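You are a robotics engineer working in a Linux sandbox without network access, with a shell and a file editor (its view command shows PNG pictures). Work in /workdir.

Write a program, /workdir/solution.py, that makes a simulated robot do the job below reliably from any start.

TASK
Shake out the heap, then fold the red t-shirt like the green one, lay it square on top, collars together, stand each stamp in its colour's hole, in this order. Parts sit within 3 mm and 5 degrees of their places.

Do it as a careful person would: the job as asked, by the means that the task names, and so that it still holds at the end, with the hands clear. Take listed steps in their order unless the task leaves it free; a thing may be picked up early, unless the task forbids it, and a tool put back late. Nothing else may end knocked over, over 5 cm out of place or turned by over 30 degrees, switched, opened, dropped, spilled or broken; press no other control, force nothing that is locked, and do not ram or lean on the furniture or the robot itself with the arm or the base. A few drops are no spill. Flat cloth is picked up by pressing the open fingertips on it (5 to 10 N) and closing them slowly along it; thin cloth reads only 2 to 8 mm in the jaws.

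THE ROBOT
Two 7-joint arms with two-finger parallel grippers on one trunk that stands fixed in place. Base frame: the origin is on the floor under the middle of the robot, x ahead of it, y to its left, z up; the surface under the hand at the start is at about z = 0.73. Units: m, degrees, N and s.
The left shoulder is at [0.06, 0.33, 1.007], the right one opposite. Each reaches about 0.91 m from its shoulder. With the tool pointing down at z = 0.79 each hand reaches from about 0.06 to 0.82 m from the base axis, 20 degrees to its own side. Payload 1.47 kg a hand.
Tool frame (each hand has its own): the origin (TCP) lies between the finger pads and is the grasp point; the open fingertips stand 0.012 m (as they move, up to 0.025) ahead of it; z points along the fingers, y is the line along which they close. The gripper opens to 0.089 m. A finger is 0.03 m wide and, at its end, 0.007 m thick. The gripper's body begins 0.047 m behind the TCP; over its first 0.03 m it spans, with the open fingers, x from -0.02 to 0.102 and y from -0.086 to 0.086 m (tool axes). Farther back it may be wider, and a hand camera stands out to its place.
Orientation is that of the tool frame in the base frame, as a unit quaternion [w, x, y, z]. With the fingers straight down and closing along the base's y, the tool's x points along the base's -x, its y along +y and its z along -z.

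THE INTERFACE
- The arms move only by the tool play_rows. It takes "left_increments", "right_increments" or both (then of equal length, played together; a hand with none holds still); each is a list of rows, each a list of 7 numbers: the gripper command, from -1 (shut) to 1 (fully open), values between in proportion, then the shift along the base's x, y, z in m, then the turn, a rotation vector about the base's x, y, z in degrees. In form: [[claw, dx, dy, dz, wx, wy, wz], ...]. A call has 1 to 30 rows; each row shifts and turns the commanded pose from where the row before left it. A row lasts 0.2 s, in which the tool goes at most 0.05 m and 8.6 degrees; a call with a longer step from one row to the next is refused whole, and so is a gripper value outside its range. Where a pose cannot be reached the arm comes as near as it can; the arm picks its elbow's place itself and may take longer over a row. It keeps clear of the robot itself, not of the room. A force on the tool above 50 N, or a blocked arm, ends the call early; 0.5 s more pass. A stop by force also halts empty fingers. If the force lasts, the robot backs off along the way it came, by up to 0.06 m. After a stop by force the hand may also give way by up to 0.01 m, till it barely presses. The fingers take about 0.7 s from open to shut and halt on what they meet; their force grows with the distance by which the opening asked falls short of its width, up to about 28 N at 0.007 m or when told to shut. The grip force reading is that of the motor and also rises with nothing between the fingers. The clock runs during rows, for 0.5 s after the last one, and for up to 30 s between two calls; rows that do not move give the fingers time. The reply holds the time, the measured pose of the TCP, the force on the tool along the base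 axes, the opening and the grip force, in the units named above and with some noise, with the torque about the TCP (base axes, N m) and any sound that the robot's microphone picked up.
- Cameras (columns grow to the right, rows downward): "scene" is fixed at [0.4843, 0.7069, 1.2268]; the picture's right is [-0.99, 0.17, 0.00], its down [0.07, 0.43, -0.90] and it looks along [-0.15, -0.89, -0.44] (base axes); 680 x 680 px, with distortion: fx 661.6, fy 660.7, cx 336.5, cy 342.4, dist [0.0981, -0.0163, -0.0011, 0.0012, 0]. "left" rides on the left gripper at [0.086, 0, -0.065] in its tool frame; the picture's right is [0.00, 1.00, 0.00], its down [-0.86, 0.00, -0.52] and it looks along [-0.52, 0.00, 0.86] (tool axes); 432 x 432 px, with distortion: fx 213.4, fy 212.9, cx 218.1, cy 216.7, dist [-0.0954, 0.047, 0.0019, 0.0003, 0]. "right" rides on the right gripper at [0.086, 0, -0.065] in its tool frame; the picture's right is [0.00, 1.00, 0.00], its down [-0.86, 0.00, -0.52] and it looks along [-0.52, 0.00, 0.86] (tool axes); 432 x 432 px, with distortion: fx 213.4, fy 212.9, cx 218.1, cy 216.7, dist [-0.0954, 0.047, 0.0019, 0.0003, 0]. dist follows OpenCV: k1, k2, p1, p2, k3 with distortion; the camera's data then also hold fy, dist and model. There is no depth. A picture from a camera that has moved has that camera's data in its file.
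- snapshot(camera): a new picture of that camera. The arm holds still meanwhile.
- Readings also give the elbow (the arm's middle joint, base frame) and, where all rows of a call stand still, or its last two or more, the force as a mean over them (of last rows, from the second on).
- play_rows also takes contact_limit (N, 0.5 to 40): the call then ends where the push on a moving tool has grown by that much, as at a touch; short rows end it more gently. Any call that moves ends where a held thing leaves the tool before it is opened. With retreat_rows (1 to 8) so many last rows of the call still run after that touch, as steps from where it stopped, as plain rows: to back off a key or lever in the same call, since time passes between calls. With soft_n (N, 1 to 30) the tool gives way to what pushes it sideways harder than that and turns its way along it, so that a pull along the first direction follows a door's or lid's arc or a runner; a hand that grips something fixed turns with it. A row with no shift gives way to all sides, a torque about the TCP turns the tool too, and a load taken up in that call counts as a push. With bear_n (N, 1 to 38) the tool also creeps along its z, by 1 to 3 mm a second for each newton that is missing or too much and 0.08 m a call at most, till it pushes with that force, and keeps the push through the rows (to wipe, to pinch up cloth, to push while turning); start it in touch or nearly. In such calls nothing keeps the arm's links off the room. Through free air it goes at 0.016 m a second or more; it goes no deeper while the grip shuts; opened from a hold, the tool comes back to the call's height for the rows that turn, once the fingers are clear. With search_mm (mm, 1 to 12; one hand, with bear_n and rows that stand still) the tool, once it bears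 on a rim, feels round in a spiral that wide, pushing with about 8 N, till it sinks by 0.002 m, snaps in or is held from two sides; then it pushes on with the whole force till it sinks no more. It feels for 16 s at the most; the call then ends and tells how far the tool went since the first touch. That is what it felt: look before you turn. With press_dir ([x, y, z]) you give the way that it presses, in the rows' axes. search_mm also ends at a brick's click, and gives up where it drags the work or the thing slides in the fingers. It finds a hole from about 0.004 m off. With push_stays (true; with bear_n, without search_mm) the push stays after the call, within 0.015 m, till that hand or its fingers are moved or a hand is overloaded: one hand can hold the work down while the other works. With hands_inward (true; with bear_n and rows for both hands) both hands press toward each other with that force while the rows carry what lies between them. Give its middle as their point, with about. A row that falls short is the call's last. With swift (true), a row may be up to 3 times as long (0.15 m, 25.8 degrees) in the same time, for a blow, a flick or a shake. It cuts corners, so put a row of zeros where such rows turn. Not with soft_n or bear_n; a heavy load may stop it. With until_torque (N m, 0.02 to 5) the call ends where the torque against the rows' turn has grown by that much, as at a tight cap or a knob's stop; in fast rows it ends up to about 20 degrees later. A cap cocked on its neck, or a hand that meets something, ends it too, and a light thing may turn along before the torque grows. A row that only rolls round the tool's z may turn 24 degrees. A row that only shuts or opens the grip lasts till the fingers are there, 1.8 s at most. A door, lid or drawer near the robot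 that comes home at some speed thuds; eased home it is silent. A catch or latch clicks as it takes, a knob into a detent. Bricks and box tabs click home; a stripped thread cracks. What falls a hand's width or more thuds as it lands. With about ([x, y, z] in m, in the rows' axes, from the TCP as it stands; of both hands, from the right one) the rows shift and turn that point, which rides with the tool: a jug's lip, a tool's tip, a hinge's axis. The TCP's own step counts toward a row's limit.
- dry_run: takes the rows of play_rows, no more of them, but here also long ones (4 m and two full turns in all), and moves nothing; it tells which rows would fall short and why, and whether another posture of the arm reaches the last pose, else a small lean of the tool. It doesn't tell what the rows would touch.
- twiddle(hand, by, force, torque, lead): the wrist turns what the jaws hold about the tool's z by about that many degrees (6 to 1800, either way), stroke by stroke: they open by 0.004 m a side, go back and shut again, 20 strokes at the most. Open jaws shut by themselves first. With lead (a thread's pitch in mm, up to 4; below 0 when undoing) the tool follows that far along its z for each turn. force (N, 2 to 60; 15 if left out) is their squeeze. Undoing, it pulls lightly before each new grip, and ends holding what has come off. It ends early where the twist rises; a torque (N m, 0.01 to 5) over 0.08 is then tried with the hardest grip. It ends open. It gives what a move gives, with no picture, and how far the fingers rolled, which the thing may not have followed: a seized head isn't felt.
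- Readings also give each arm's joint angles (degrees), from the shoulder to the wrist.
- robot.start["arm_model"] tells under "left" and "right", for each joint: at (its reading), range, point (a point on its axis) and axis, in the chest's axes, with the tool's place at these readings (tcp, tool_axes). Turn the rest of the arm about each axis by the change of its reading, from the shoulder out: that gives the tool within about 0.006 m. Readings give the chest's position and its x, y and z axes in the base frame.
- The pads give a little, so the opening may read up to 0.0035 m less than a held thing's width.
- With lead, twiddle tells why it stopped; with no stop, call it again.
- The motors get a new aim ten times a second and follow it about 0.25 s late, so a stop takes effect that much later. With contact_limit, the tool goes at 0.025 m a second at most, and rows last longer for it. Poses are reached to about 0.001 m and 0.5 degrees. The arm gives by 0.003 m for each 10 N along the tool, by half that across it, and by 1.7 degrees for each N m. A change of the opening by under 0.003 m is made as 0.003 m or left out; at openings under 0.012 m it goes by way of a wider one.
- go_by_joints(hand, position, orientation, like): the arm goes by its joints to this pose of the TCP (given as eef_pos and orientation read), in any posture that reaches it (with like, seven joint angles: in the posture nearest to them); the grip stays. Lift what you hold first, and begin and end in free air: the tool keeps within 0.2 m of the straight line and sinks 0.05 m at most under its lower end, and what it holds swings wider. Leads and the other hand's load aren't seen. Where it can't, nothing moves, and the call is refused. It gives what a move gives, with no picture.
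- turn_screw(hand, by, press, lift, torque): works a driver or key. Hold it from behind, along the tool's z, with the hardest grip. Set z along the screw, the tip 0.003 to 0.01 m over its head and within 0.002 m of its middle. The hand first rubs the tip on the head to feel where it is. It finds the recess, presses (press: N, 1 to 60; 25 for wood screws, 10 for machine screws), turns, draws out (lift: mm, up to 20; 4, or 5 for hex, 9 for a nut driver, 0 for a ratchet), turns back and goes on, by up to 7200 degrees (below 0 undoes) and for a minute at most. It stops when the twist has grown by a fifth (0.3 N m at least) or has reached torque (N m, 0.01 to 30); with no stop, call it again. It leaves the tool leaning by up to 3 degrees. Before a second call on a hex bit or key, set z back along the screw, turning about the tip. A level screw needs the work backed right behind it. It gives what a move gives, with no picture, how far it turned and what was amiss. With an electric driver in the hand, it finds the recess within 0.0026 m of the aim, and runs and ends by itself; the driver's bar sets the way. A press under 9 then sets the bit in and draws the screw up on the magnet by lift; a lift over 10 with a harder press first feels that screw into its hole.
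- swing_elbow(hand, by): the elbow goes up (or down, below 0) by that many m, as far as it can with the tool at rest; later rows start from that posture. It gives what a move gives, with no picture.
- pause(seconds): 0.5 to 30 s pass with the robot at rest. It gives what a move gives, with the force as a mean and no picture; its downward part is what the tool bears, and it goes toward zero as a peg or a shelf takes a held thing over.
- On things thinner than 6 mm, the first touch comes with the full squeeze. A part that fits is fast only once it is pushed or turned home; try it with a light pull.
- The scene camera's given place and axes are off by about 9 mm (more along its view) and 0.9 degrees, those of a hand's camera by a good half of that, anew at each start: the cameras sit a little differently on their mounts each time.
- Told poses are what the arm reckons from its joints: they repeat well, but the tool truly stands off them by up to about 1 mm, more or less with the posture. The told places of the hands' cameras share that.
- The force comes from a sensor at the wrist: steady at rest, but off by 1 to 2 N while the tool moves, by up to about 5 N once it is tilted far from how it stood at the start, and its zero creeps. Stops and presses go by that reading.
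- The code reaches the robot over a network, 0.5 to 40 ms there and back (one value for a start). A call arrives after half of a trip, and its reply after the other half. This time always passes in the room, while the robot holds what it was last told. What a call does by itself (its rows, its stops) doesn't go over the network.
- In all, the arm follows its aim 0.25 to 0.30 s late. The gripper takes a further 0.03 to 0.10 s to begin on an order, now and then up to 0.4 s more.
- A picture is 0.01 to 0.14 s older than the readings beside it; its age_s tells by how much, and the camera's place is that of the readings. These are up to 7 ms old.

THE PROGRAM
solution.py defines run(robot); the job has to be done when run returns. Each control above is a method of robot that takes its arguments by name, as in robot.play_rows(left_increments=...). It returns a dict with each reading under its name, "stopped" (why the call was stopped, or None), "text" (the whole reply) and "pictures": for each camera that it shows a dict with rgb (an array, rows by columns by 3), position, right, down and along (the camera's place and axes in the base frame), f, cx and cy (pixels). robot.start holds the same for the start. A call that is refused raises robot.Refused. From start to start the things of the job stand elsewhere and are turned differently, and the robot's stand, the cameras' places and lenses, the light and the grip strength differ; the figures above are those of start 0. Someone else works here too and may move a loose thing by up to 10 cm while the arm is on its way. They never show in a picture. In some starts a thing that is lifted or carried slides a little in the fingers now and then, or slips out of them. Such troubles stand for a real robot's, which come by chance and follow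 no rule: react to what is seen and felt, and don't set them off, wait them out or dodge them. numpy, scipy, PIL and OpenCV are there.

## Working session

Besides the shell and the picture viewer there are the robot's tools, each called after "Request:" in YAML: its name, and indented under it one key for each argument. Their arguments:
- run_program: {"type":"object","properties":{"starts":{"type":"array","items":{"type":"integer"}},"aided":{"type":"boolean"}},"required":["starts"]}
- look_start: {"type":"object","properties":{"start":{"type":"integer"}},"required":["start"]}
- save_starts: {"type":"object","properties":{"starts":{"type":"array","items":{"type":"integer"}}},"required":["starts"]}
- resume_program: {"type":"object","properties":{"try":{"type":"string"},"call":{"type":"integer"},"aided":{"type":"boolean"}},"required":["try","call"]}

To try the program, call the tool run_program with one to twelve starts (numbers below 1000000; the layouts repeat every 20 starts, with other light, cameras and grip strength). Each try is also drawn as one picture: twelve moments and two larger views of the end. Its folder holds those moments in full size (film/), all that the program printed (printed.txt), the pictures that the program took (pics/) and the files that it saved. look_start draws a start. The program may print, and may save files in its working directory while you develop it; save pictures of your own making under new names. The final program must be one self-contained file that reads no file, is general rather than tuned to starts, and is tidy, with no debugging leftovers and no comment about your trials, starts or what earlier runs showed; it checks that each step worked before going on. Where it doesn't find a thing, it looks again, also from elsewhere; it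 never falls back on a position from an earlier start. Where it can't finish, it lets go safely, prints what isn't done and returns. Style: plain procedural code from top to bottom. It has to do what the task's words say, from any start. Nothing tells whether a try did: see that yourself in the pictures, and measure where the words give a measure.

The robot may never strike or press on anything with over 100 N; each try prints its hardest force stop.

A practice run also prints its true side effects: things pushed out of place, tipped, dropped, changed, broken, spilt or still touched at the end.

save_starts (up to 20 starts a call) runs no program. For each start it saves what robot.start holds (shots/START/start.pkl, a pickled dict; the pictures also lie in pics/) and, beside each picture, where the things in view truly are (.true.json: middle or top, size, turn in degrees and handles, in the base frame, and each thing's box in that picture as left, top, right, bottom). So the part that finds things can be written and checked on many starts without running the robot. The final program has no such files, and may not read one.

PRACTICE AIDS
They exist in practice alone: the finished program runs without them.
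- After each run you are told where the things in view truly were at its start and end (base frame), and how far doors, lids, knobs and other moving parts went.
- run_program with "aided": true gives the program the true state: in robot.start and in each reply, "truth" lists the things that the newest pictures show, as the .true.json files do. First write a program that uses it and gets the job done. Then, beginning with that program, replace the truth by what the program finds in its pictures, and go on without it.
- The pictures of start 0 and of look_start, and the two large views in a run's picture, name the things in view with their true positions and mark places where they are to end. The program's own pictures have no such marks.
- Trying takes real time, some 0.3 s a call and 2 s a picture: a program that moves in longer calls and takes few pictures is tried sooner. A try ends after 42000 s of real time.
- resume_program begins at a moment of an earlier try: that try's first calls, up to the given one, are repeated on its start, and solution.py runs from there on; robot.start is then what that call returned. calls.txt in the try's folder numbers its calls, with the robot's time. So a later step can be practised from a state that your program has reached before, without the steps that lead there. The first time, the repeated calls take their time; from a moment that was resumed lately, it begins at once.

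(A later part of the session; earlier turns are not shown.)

View /workdir/tmp/a.png

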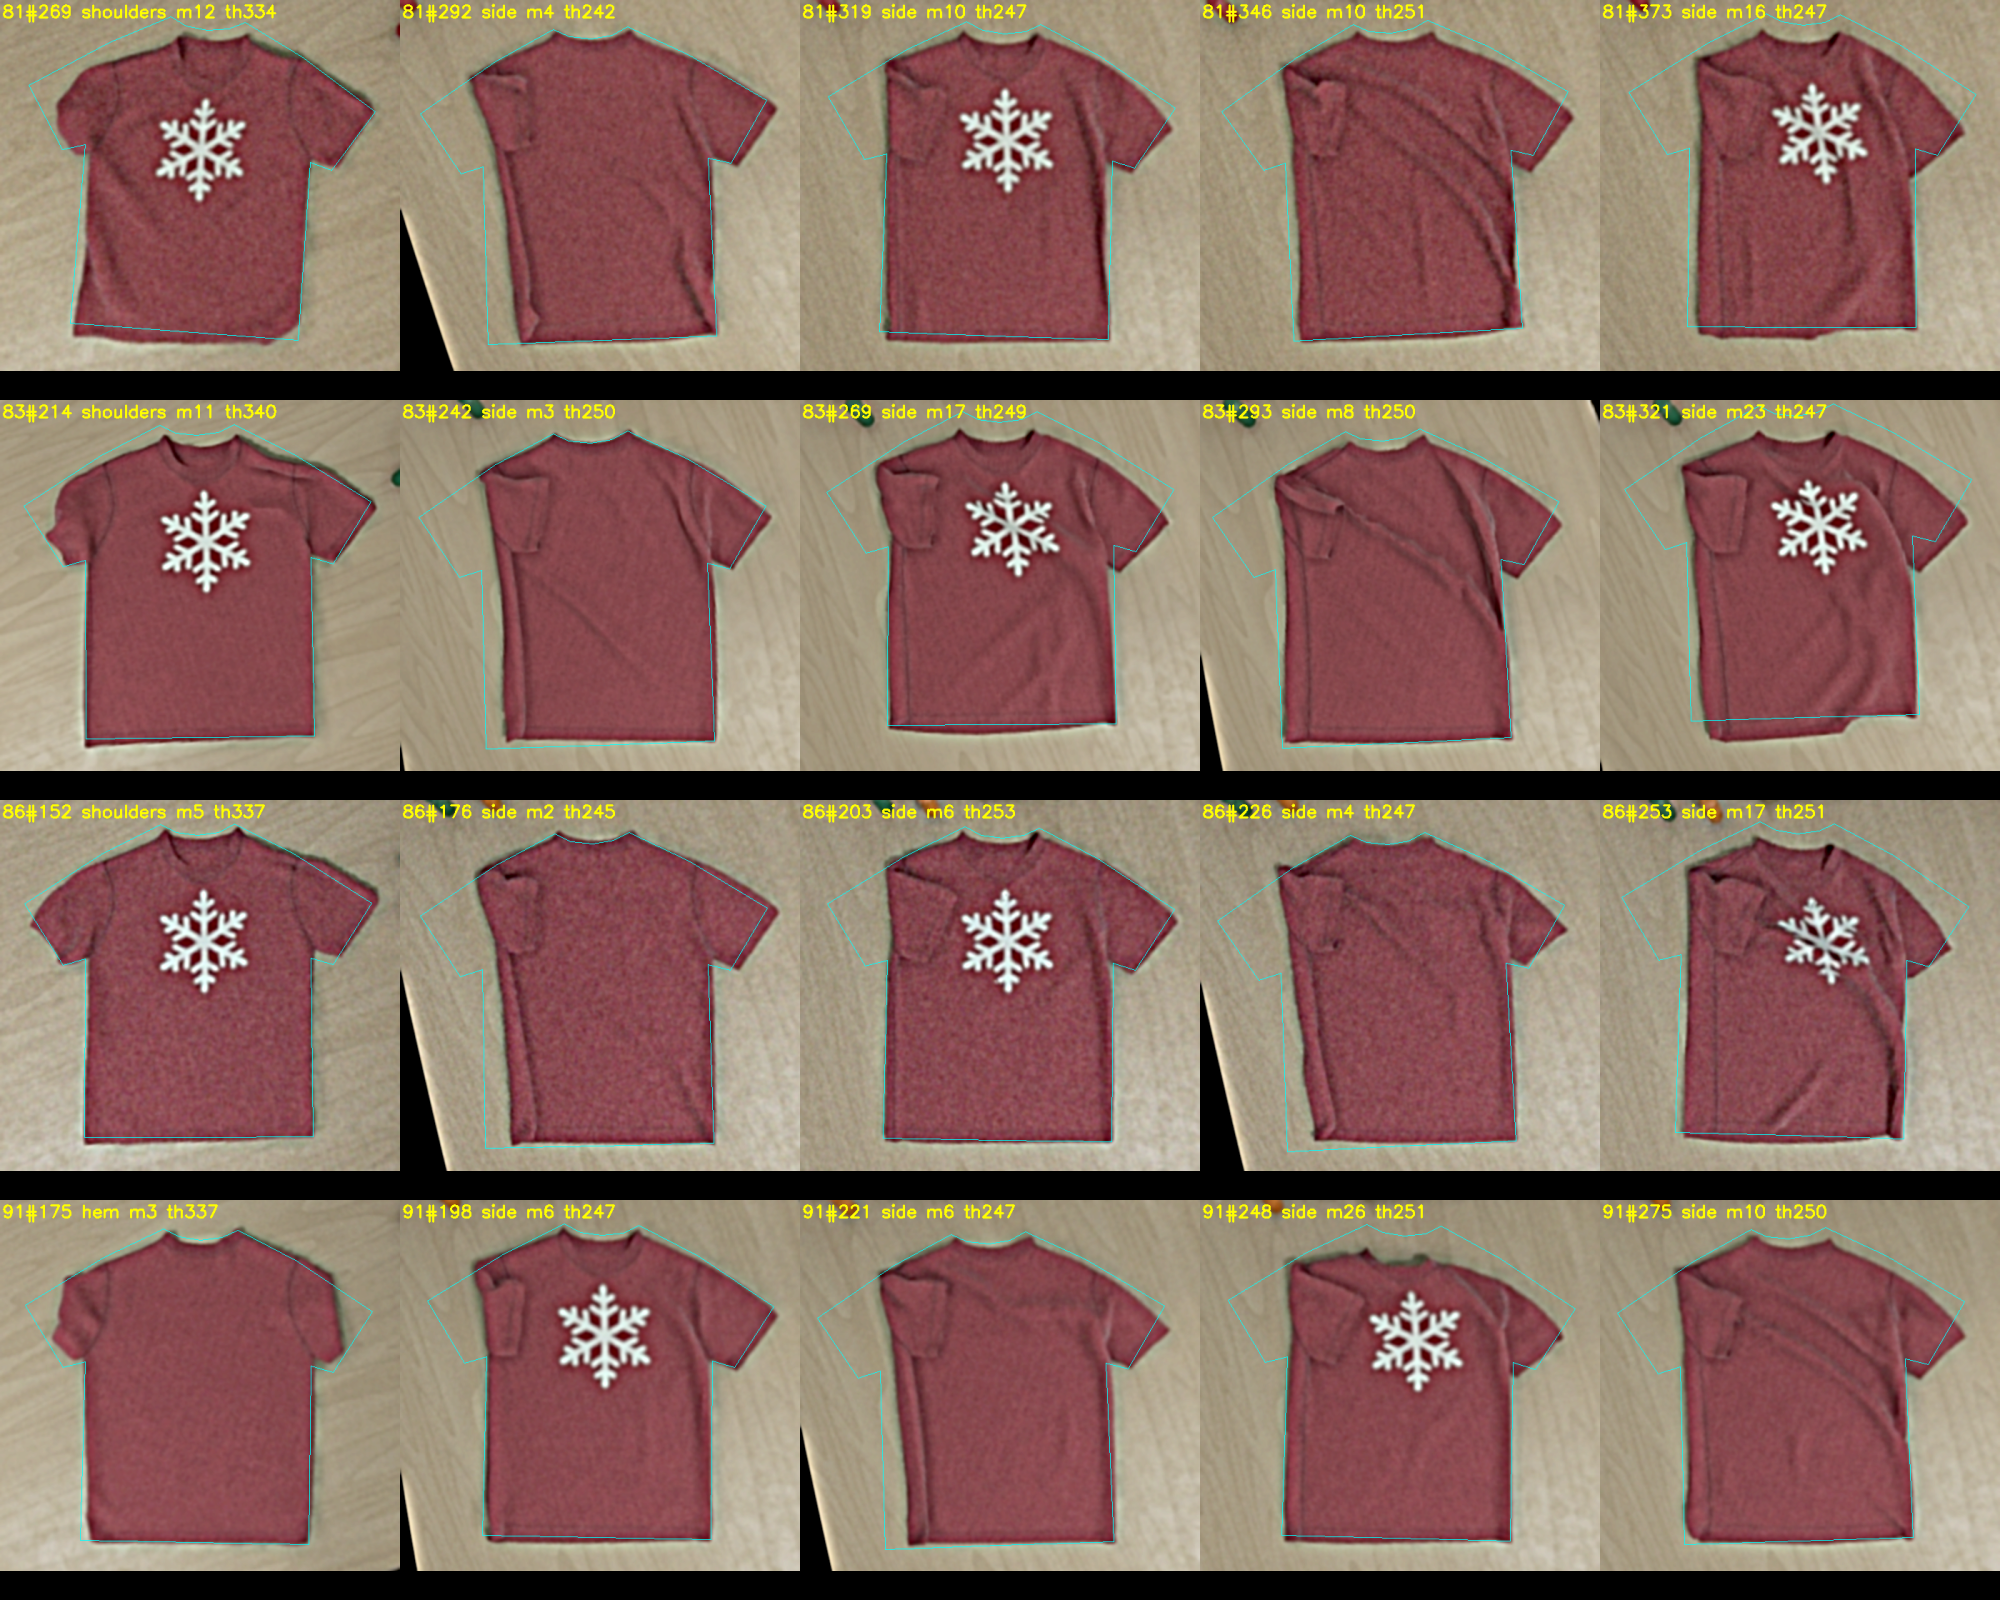

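```bash
cd /workdir; grep -h '\* LAID' runs/020_start*/log.txt | cut -c1-200; grep -c LAID runs/020_start*/log.txt; cat tmp/c27.py; python3 tmp/c27.py 400 5 020
```

```text
  * LAID [1.58 1.91 0.81 1.63 1.42 0.41 0.75] [ 0.0252  0.0086  0.0161 -0.0015] [0.2222 0.229 ] [-0.0089 -0.0005]
  * LAID [1.33 0.63 0.86 0.98 0.47 0.36 0.58] [ 0.0213  0.0087 -0.0018 -0.0017] [0.2004 0.2297] [0.0034 0.0072]
  * LAID [1.1  0.69 0.85 0.97 0.19 0.52 0.72] [ 0.0177  0.0144  0.0022 -0.0083] [0.201  0.2286] [-0.0017  0.0114]
  * LAID [3.78 5.2  0.2  1.98 1.59 1.58 0.6 ] [ 0.0375  0.0246  0.0605 -0.0076] [0.278  0.2338] [-0.016   0.0308]
  * LAID [1.37 0.87 0.06 0.89 0.37 0.74 0.72] [0.0097 0.0219 0.0041 0.0015] [0.1941 0.2417] [-0.0054  0.0154]
  * LAID [0.79 0.55 0.18 0.69 0.08 0.46 0.55] [0.0037 0.0127 0.0019 0.0055] [0.1863 0.2361] [-0.0027  0.0097]
  * LAID [1.88 2.73 0.23 1.3  1.33 0.62 0.81] [ 0.0256  0.0084  0.03   -0.0053] [0.236  0.2194] [-0.011  0.008]
  * LAID [1.05 0.05 0.07 0.69 0.22 0.94 0.56] [ 0.0074  0.0168  0.0024 -0.0086] [0.1903 0.2258] [0.0073 0.0194]
  * LAID [1.24 0.9  0.2  0.92 1.93 0.2  0.83] [ 0.0038  0.0103  0.0198 -0.004 ] [0.2046 0.2235] [-0.0001  0.0043]
runs/020_start80/log.txt:2
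runs/020_start81/log.txt:0
runs/020_start82/log.txt:1
runs/020_start83/log.txt:0
runs/020_start84/log.txt:1
runs/020_start85/log.txt:0
runs/020_start86/log.txt:0
runs/020_start87/log.txt:2
runs/020_start88/log.txt:2
runs/020_start89/log.txt:0
runs/020_start90/log.txt:0
runs/020_start91/log.txt:1
"""All piles of runs: c27.py size cols RUN..."""
import sys; sys.path.insert(0,'/workdir/dev')
from crep import *
ims=[]
for run in sys.argv[3:]:
  for d in sorted(glob.glob(f'runs/{run}_start*')):
    if not os.path.exists(d+'/calls.pkl'): continue
    ev=events(d); reds=[n for n,lab in ev if lab.startswith('seen red')]
    if not reds: continue
    S=shots(d); way=re.search(r"way\W+([FC])",open(d+'/log.txt').read())
    for m in reds:
        c=np.mean(list(S[m]['rings'].values()),0)-(0,0.14)
        im,pix=topview(S[m],f"{run}/{d.split('start')[1]} {way[1] if way else ''}",c,0.16,0.766,0.0007,marks=False)
        ims.append(np.uint8(255*(im/255.)**0.75))
cols=int(sys.argv[2]); sheet([ims[i:i+cols] for i in range(0,len(ims),cols)],'tmp/a.png',int(sys.argv[1]))
```

View /workdir/tmp/a.png

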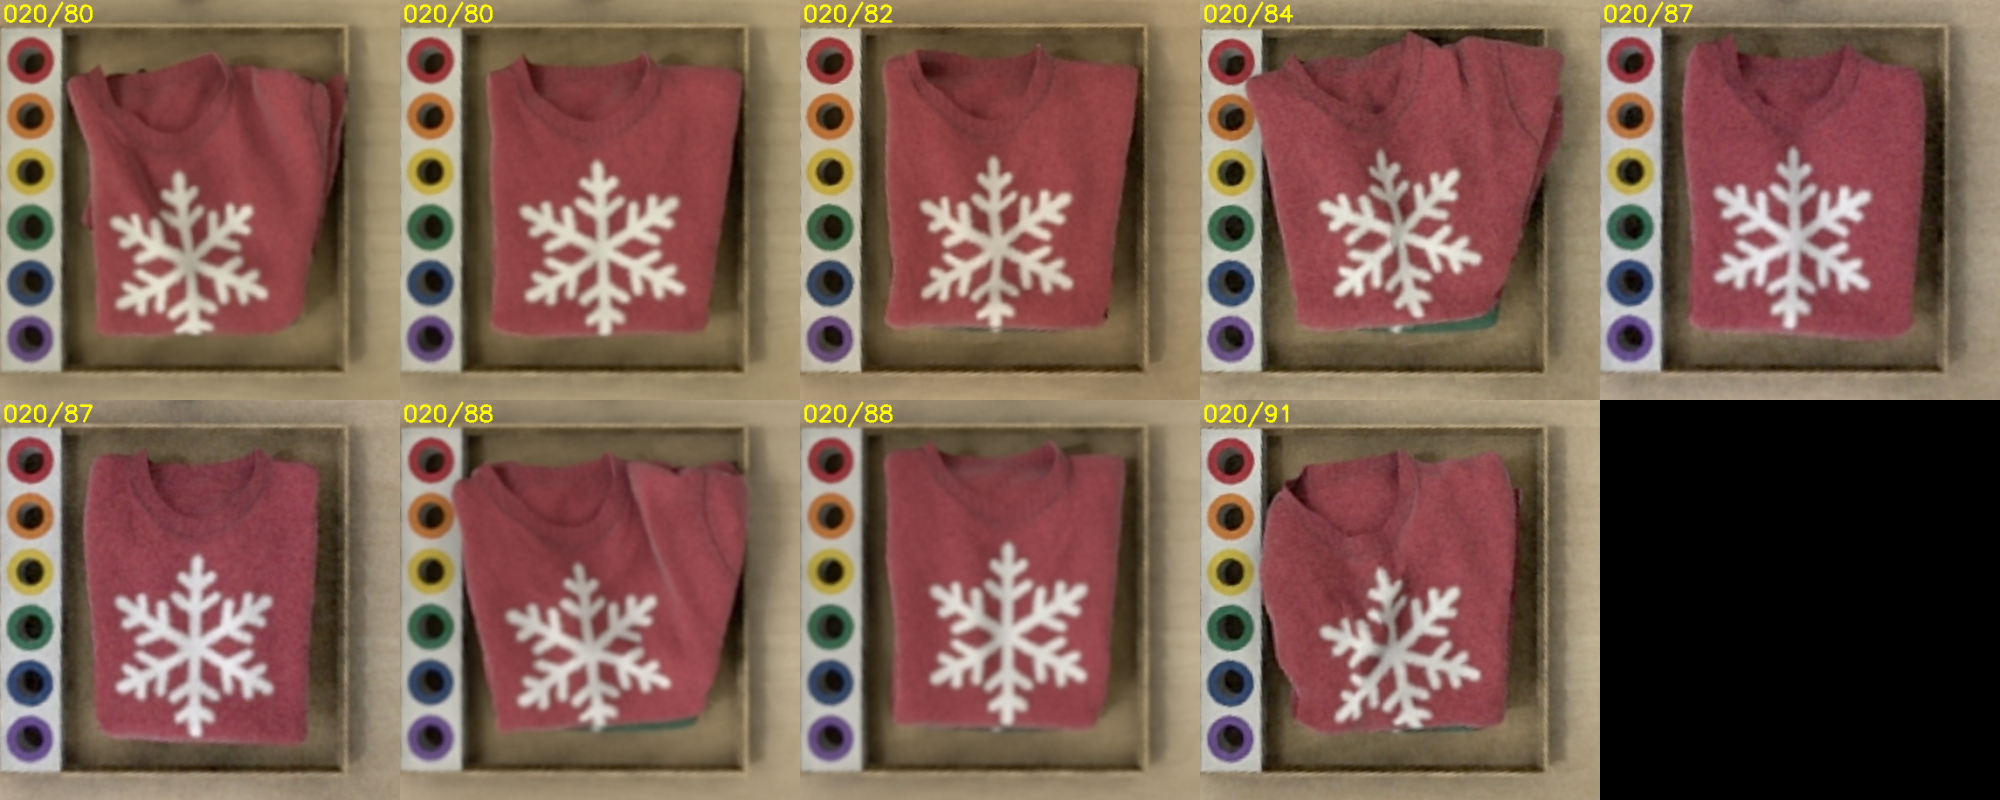

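```bash
cd /workdir; python3 tmp/c29.py 220 020/80:0 020/84:0 020/88:0 020/91:0 020/80:1 020/82:0 020/87:0 020/87:1 020/88:1; for s in 80 82 84 87 88 91; do echo == $s; grep -h '\* SIDES\|\* FOLDED\|\* stroke\|\* LAID\|\* HALF' runs/020_start$s/log.txt | cut -c1-200 | sed 's/  \* //' | grep -B2 -A4 'FOLDED 1' ; done
```

```text
== 80
stroke 0.025
SIDES 0.2574 -0.1621 [0.1582 0.1545 0.1516 0.1488]
FOLDED 1 [   0.6573    0.389  -115.2139] 0.0028024318 [0.0058 0.0052 0.0065 0.0078 0.0063 0.0032 0.0017]
FOLDED 2 (array([   0.5607,    0.1973, -115.9404]), array([0.1685, 0.4425])) [-0.0094 -0.004   0.0005  0.0004  0.0005  0.0031  0.0005] 0
HALF [   0.4621   -0.0008 -115.9404] [ 0.067  -0.0217 -0.067  -0.0217] 0.4425 0.1459
FOLDED 3 (array([   0.5251,    0.1225, -119.3457]), array([0.1818, 0.2129])) 882
LAID [1.58 1.91 0.81 1.63 1.42 0.41 0.75] [ 0.0252  0.0086  0.0161 -0.0015] [0.2222 0.229 ] [-0.0089 -0.0005]
stroke 0.025
SIDES 0.2544 -0.1628 [0.1274 0.1314 0.1352 0.1356]
FOLDED 1 [   0.6583    0.3868 -113.5404] 0.0024726521 [-0.0017  0.0039  0.0071  0.0077  0.0055  0.0019  0.0009]
FOLDED 2 (array([   0.5632,    0.192 , -114.1044]), array([0.1754, 0.4431])) [-0.0022  0.0049  0.0093  0.0096  0.0051  0.0038  0.0022] 0
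HALF [   0.4738   -0.0107 -114.1044] [ 0.0689 -0.0259 -0.0689 -0.0259] 0.4431 0.1423
FOLDED 3 (array([   0.5304,    0.1229, -114.0559]), array([0.1764, 0.2119])) 1151
LAID [1.33 0.63 0.86 0.98 0.47 0.36 0.58] [ 0.0213  0.0087 -0.0018 -0.0017] [0.2004 0.2297] [0.0034 0.0072]
== 82
stroke 0.025
SIDES 0.2524 -0.1593 [0.1272 0.13   0.1323 0.1309]
FOLDED 1 [   0.6528    0.3838 -112.9807] 0.0028699413 [-0.0029  0.0042  0.01    0.0109  0.0072  0.0062  0.0044]
FOLDED 2 (array([   0.566 ,    0.1907, -113.1896]), array([0.1731, 0.4393])) [-0.0192 -0.004   0.0031  0.006   0.0049  0.0068  0.0046] 0
HALF [   0.4796   -0.0113 -113.1896] [ 0.0679 -0.0277 -0.0679 -0.0277] 0.4393 0.141
FOLDED 3 (array([  0.5345,   0.1251, 247.9669]), array([0.18 , 0.211])) 1267
LAID [1.1  0.69 0.85 0.97 0.19 0.52 0.72] [ 0.0177  0.0144  0.0022 -0.0083] [0.201  0.2286] [-0.0017  0.0114]
== 84
stroke 0.045
SIDES 0.2481 -0.1692 [0.1577 0.1533 0.1504 0.1475]
FOLDED 1 [   0.6544    0.3863 -113.5486] 0.002987131 [-0.0044 -0.0022 -0.0024  0.0006  0.0002 -0.0011  0.0001]
FOLDED 2 (array([  0.5548,   0.199 , 247.047 ]), array([0.1748, 0.4389])) [0.0003 0.0032 0.0066 0.0072 0.0058 0.0048 0.003 ] 0
HALF [   0.468    -0.0026 -112.953 ] [ 0.0718 -0.029  -0.0718 -0.029 ] 0.4389 0.1506
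HALF [   0.4629   -0.0135 -113.154 ] [ 0.072  -0.0328 -0.072  -0.0328] 0.4388 0.1383
FOLDED 3 (array([   0.5313,    0.1307, -115.6123]), array([0.1825, 0.2318])) 1212
== 87
stroke 0.045
SIDES 0.2576 -0.1687 [0.1197 0.1251 0.1268 0.1297]
FOLDED 1 [   0.6618    0.3892 -114.479 ] 0.0020856617 [0.0091 0.0116 0.0112 0.0109 0.0104 0.0055 0.005 ]
FOLDED 2 (array([  0.5737,   0.1957, 247.4509]), array([0.1772, 0.4417])) [-0.0014  0.0022  0.0055  0.0084  0.0084  0.0065  0.0065] 0
HALF [  0.4884  -0.008  247.4509] [ 0.0735 -0.0299 -0.0735 -0.0299] 0.4417 0.1489
FOLDED 3 (array([  0.5589,   0.1274, 248.7593]), array([0.1872, 0.2147])) 1401
LAID [1.37 0.87 0.06 0.89 0.37 0.74 0.72] [0.0097 0.0219 0.0041 0.0015] [0.1941 0.2417] [-0.0054  0.0154]
stroke 0.025
SIDES 0.2585 -0.1717 [0.1548 0.1512 0.1494 0.1485]
FOLDED 1 [   0.6651    0.3752 -116.8568] 0.0032420424 [-0.0074 -0.0035  0.0003  0.0034  0.0018  0.0004 -0.0011]
FOLDED 2 (array([  0.5598,   0.19  , 243.6808]), array([0.1726, 0.4387])) [-0.0069 -0.0016 -0.0007  0.0038  0.002   0.0029  0.0002] 0
HALF [   0.4594   -0.0051 -116.3192] [ 0.0678 -0.0272 -0.0678 -0.0272] 0.4387 0.1364
FOLDED 3 (array([  0.528 ,   0.1517, 245.0457]), array([0.1735, 0.2344])) 1590
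LAID [0.79 0.55 0.18 0.69 0.08 0.46 0.55] [0.0037 0.0127 0.0019 0.0055] [0.1863 0.2361] [-0.0027  0.0097]
== 88
stroke 0.045
SIDES 0.2497 -0.1634 [0.158  0.154  0.1511 0.1479]
FOLDED 1 [   0.6522    0.39   -111.857 ] 0.0026723368 [-0.0006 -0.0002  0.0058  0.0074  0.0059  0.0034  0.0049]
FOLDED 2 (array([  0.5673,   0.189 , 249.4421]), array([0.1727, 0.4415])) [-0.0103 -0.0066 -0.0006  0.0016  0.0027  0.0046  0.0053] 0
HALF [  0.4892  -0.0175 249.4421] [ 0.069  -0.0261 -0.069  -0.0261] 0.4415 0.1445
FOLDED 3 (array([  0.5422,   0.1065, 249.6198]), array([0.1732, 0.2089])) 1446
LAID [1.88 2.73 0.23 1.3  1.33 0.62 0.81] [ 0.0256  0.0084  0.03   -0.0053] [0.236  0.2194] [-0.011  0.008]
stroke 0.045
SIDES 0.2522 -0.1623 [0.1597 0.1584 0.1542 0.1518]
FOLDED 1 [   0.6479    0.3937 -113.7319] 0.0026904885 [-0.0133 -0.0091 -0.0051 -0.0027 -0.0019 -0.0021  0.0003]
FOLDED 2 (array([  0.5482,   0.2011, 247.9672]), array([0.175 , 0.4445])) [-0.0192 -0.0093 -0.0048 -0.0014  0.0029  0.0057  0.0102] 0
HALF [  0.4649  -0.005  247.9672] [ 0.0727 -0.0323 -0.0727 -0.0323] 0.4445 0.1564
HALF [  0.4451  -0.0752 246.0315] [ 0.0719 -0.0291 -0.0719 -0.0291] 0.4429 0.0739
FOLDED 3 (array([  0.5434,   0.1195, 244.6272]), array([0.1773, 0.2188])) 1114
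== 91
stroke 0.025
SIDES 0.2463 -0.1714 [0.1413 0.1478 0.1498 0.1527]
FOLDED 1 [   0.6564    0.3851 -116.9643] 0.0035278774 [0.0003 0.0043 0.0084 0.0079 0.0065 0.0051 0.002 ]
FOLDED 2 (array([  0.5517,   0.1994, 243.5623]), array([0.1758, 0.4382])) [-0.0034  0.0029  0.0074  0.0047  0.0038  0.0056  0.002 ] 0
HALF [   0.4539    0.0033 -116.4377] [ 0.0674 -0.0298 -0.0674 -0.0298] 0.4382 0.1444
FOLDED 3 (array([  0.5228,   0.1287, 246.9454]), array([0.1816, 0.2143])) 943
LAID [1.24 0.9  0.2  0.92 1.93 0.2  0.83] [ 0.0038  0.0103  0.0198 -0.004 ] [0.2046 0.2235] [-0.0001  0.0043]
```

View /workdir/tmp/a.png

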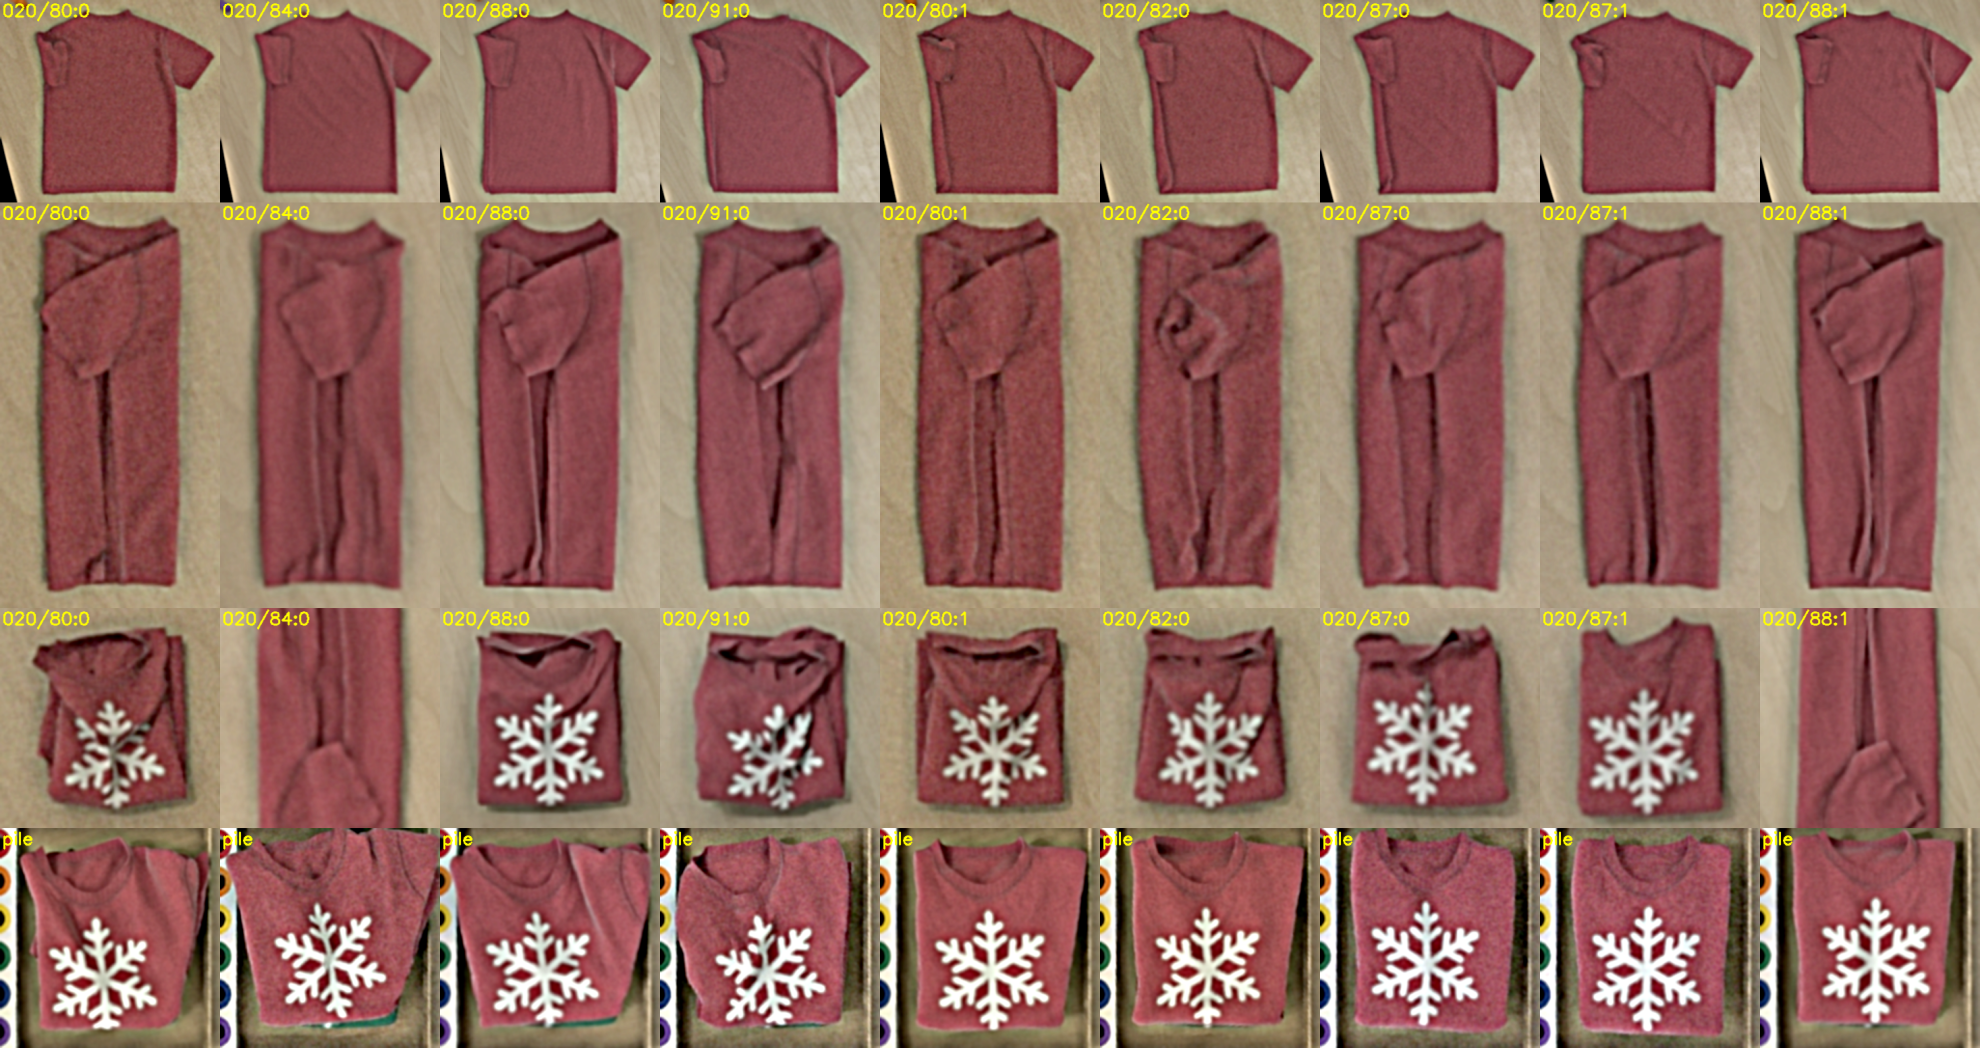

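```bash
cd /workdir; ls runs | sed 's/_start.*//' | sort | uniq -c; python3 tmp/c27.py 245 8 012 013 014 015 016 017 018 019
```

```text
      1 002
      1 003
      5 004
     12 005
      2 006
      6 007
      3 008
     12 009
     12 010
     12 011
     12 012
     12 013
     12 014
     12 015
      1 016
      1 017
      1 018
      1 019
     12 020
```

View /workdir/tmp/a.png

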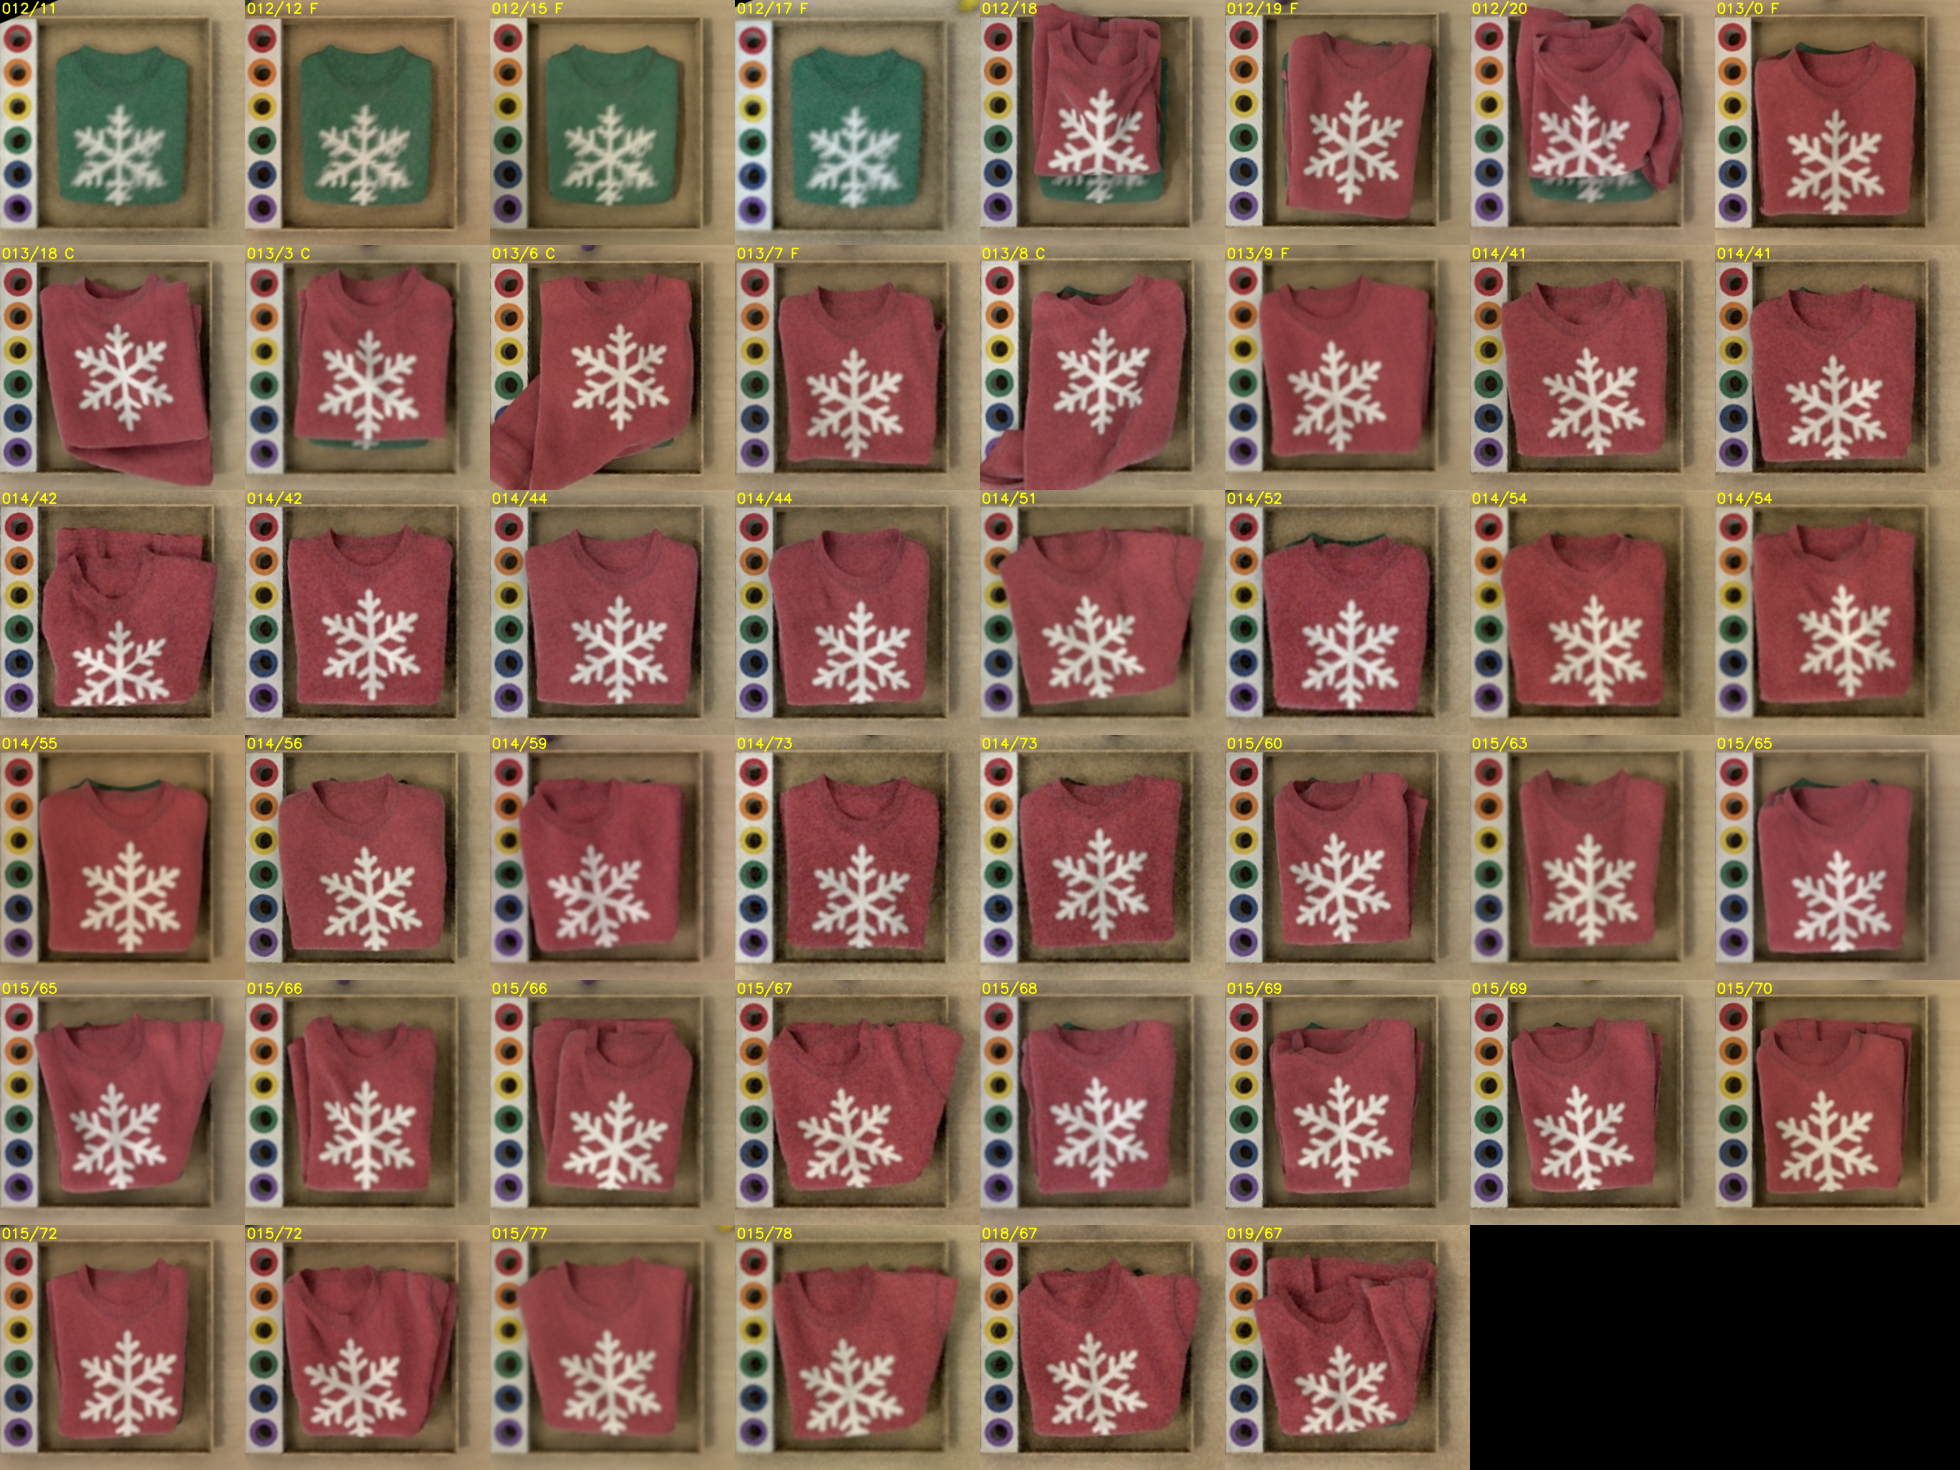

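```bash
cd /workdir; python3 tmp/c29.py 140 014/41:0 014/41:1 014/42:0 014/42:1 014/44:0 014/44:1 014/51 014/52 014/54:0 014/54:1 014/55 014/56 014/59 014/73:0; cp tmp/a.png tmp/f1.png; python3 tmp/c29.py 140 015/60 015/63 015/65:0 015/65:1 015/66:0 015/66:1 015/67 015/68 015/69:0 015/69:1 015/70 015/72:1 015/77 015/78; python3 -c "
import cv2,numpy as np
a,b=cv2.imread('tmp/f1.png'),cv2.imread('tmp/a.png'); cv2.imwrite('tmp/a.png',np.vstack([a,b]))"
```

```text
(no output)
```

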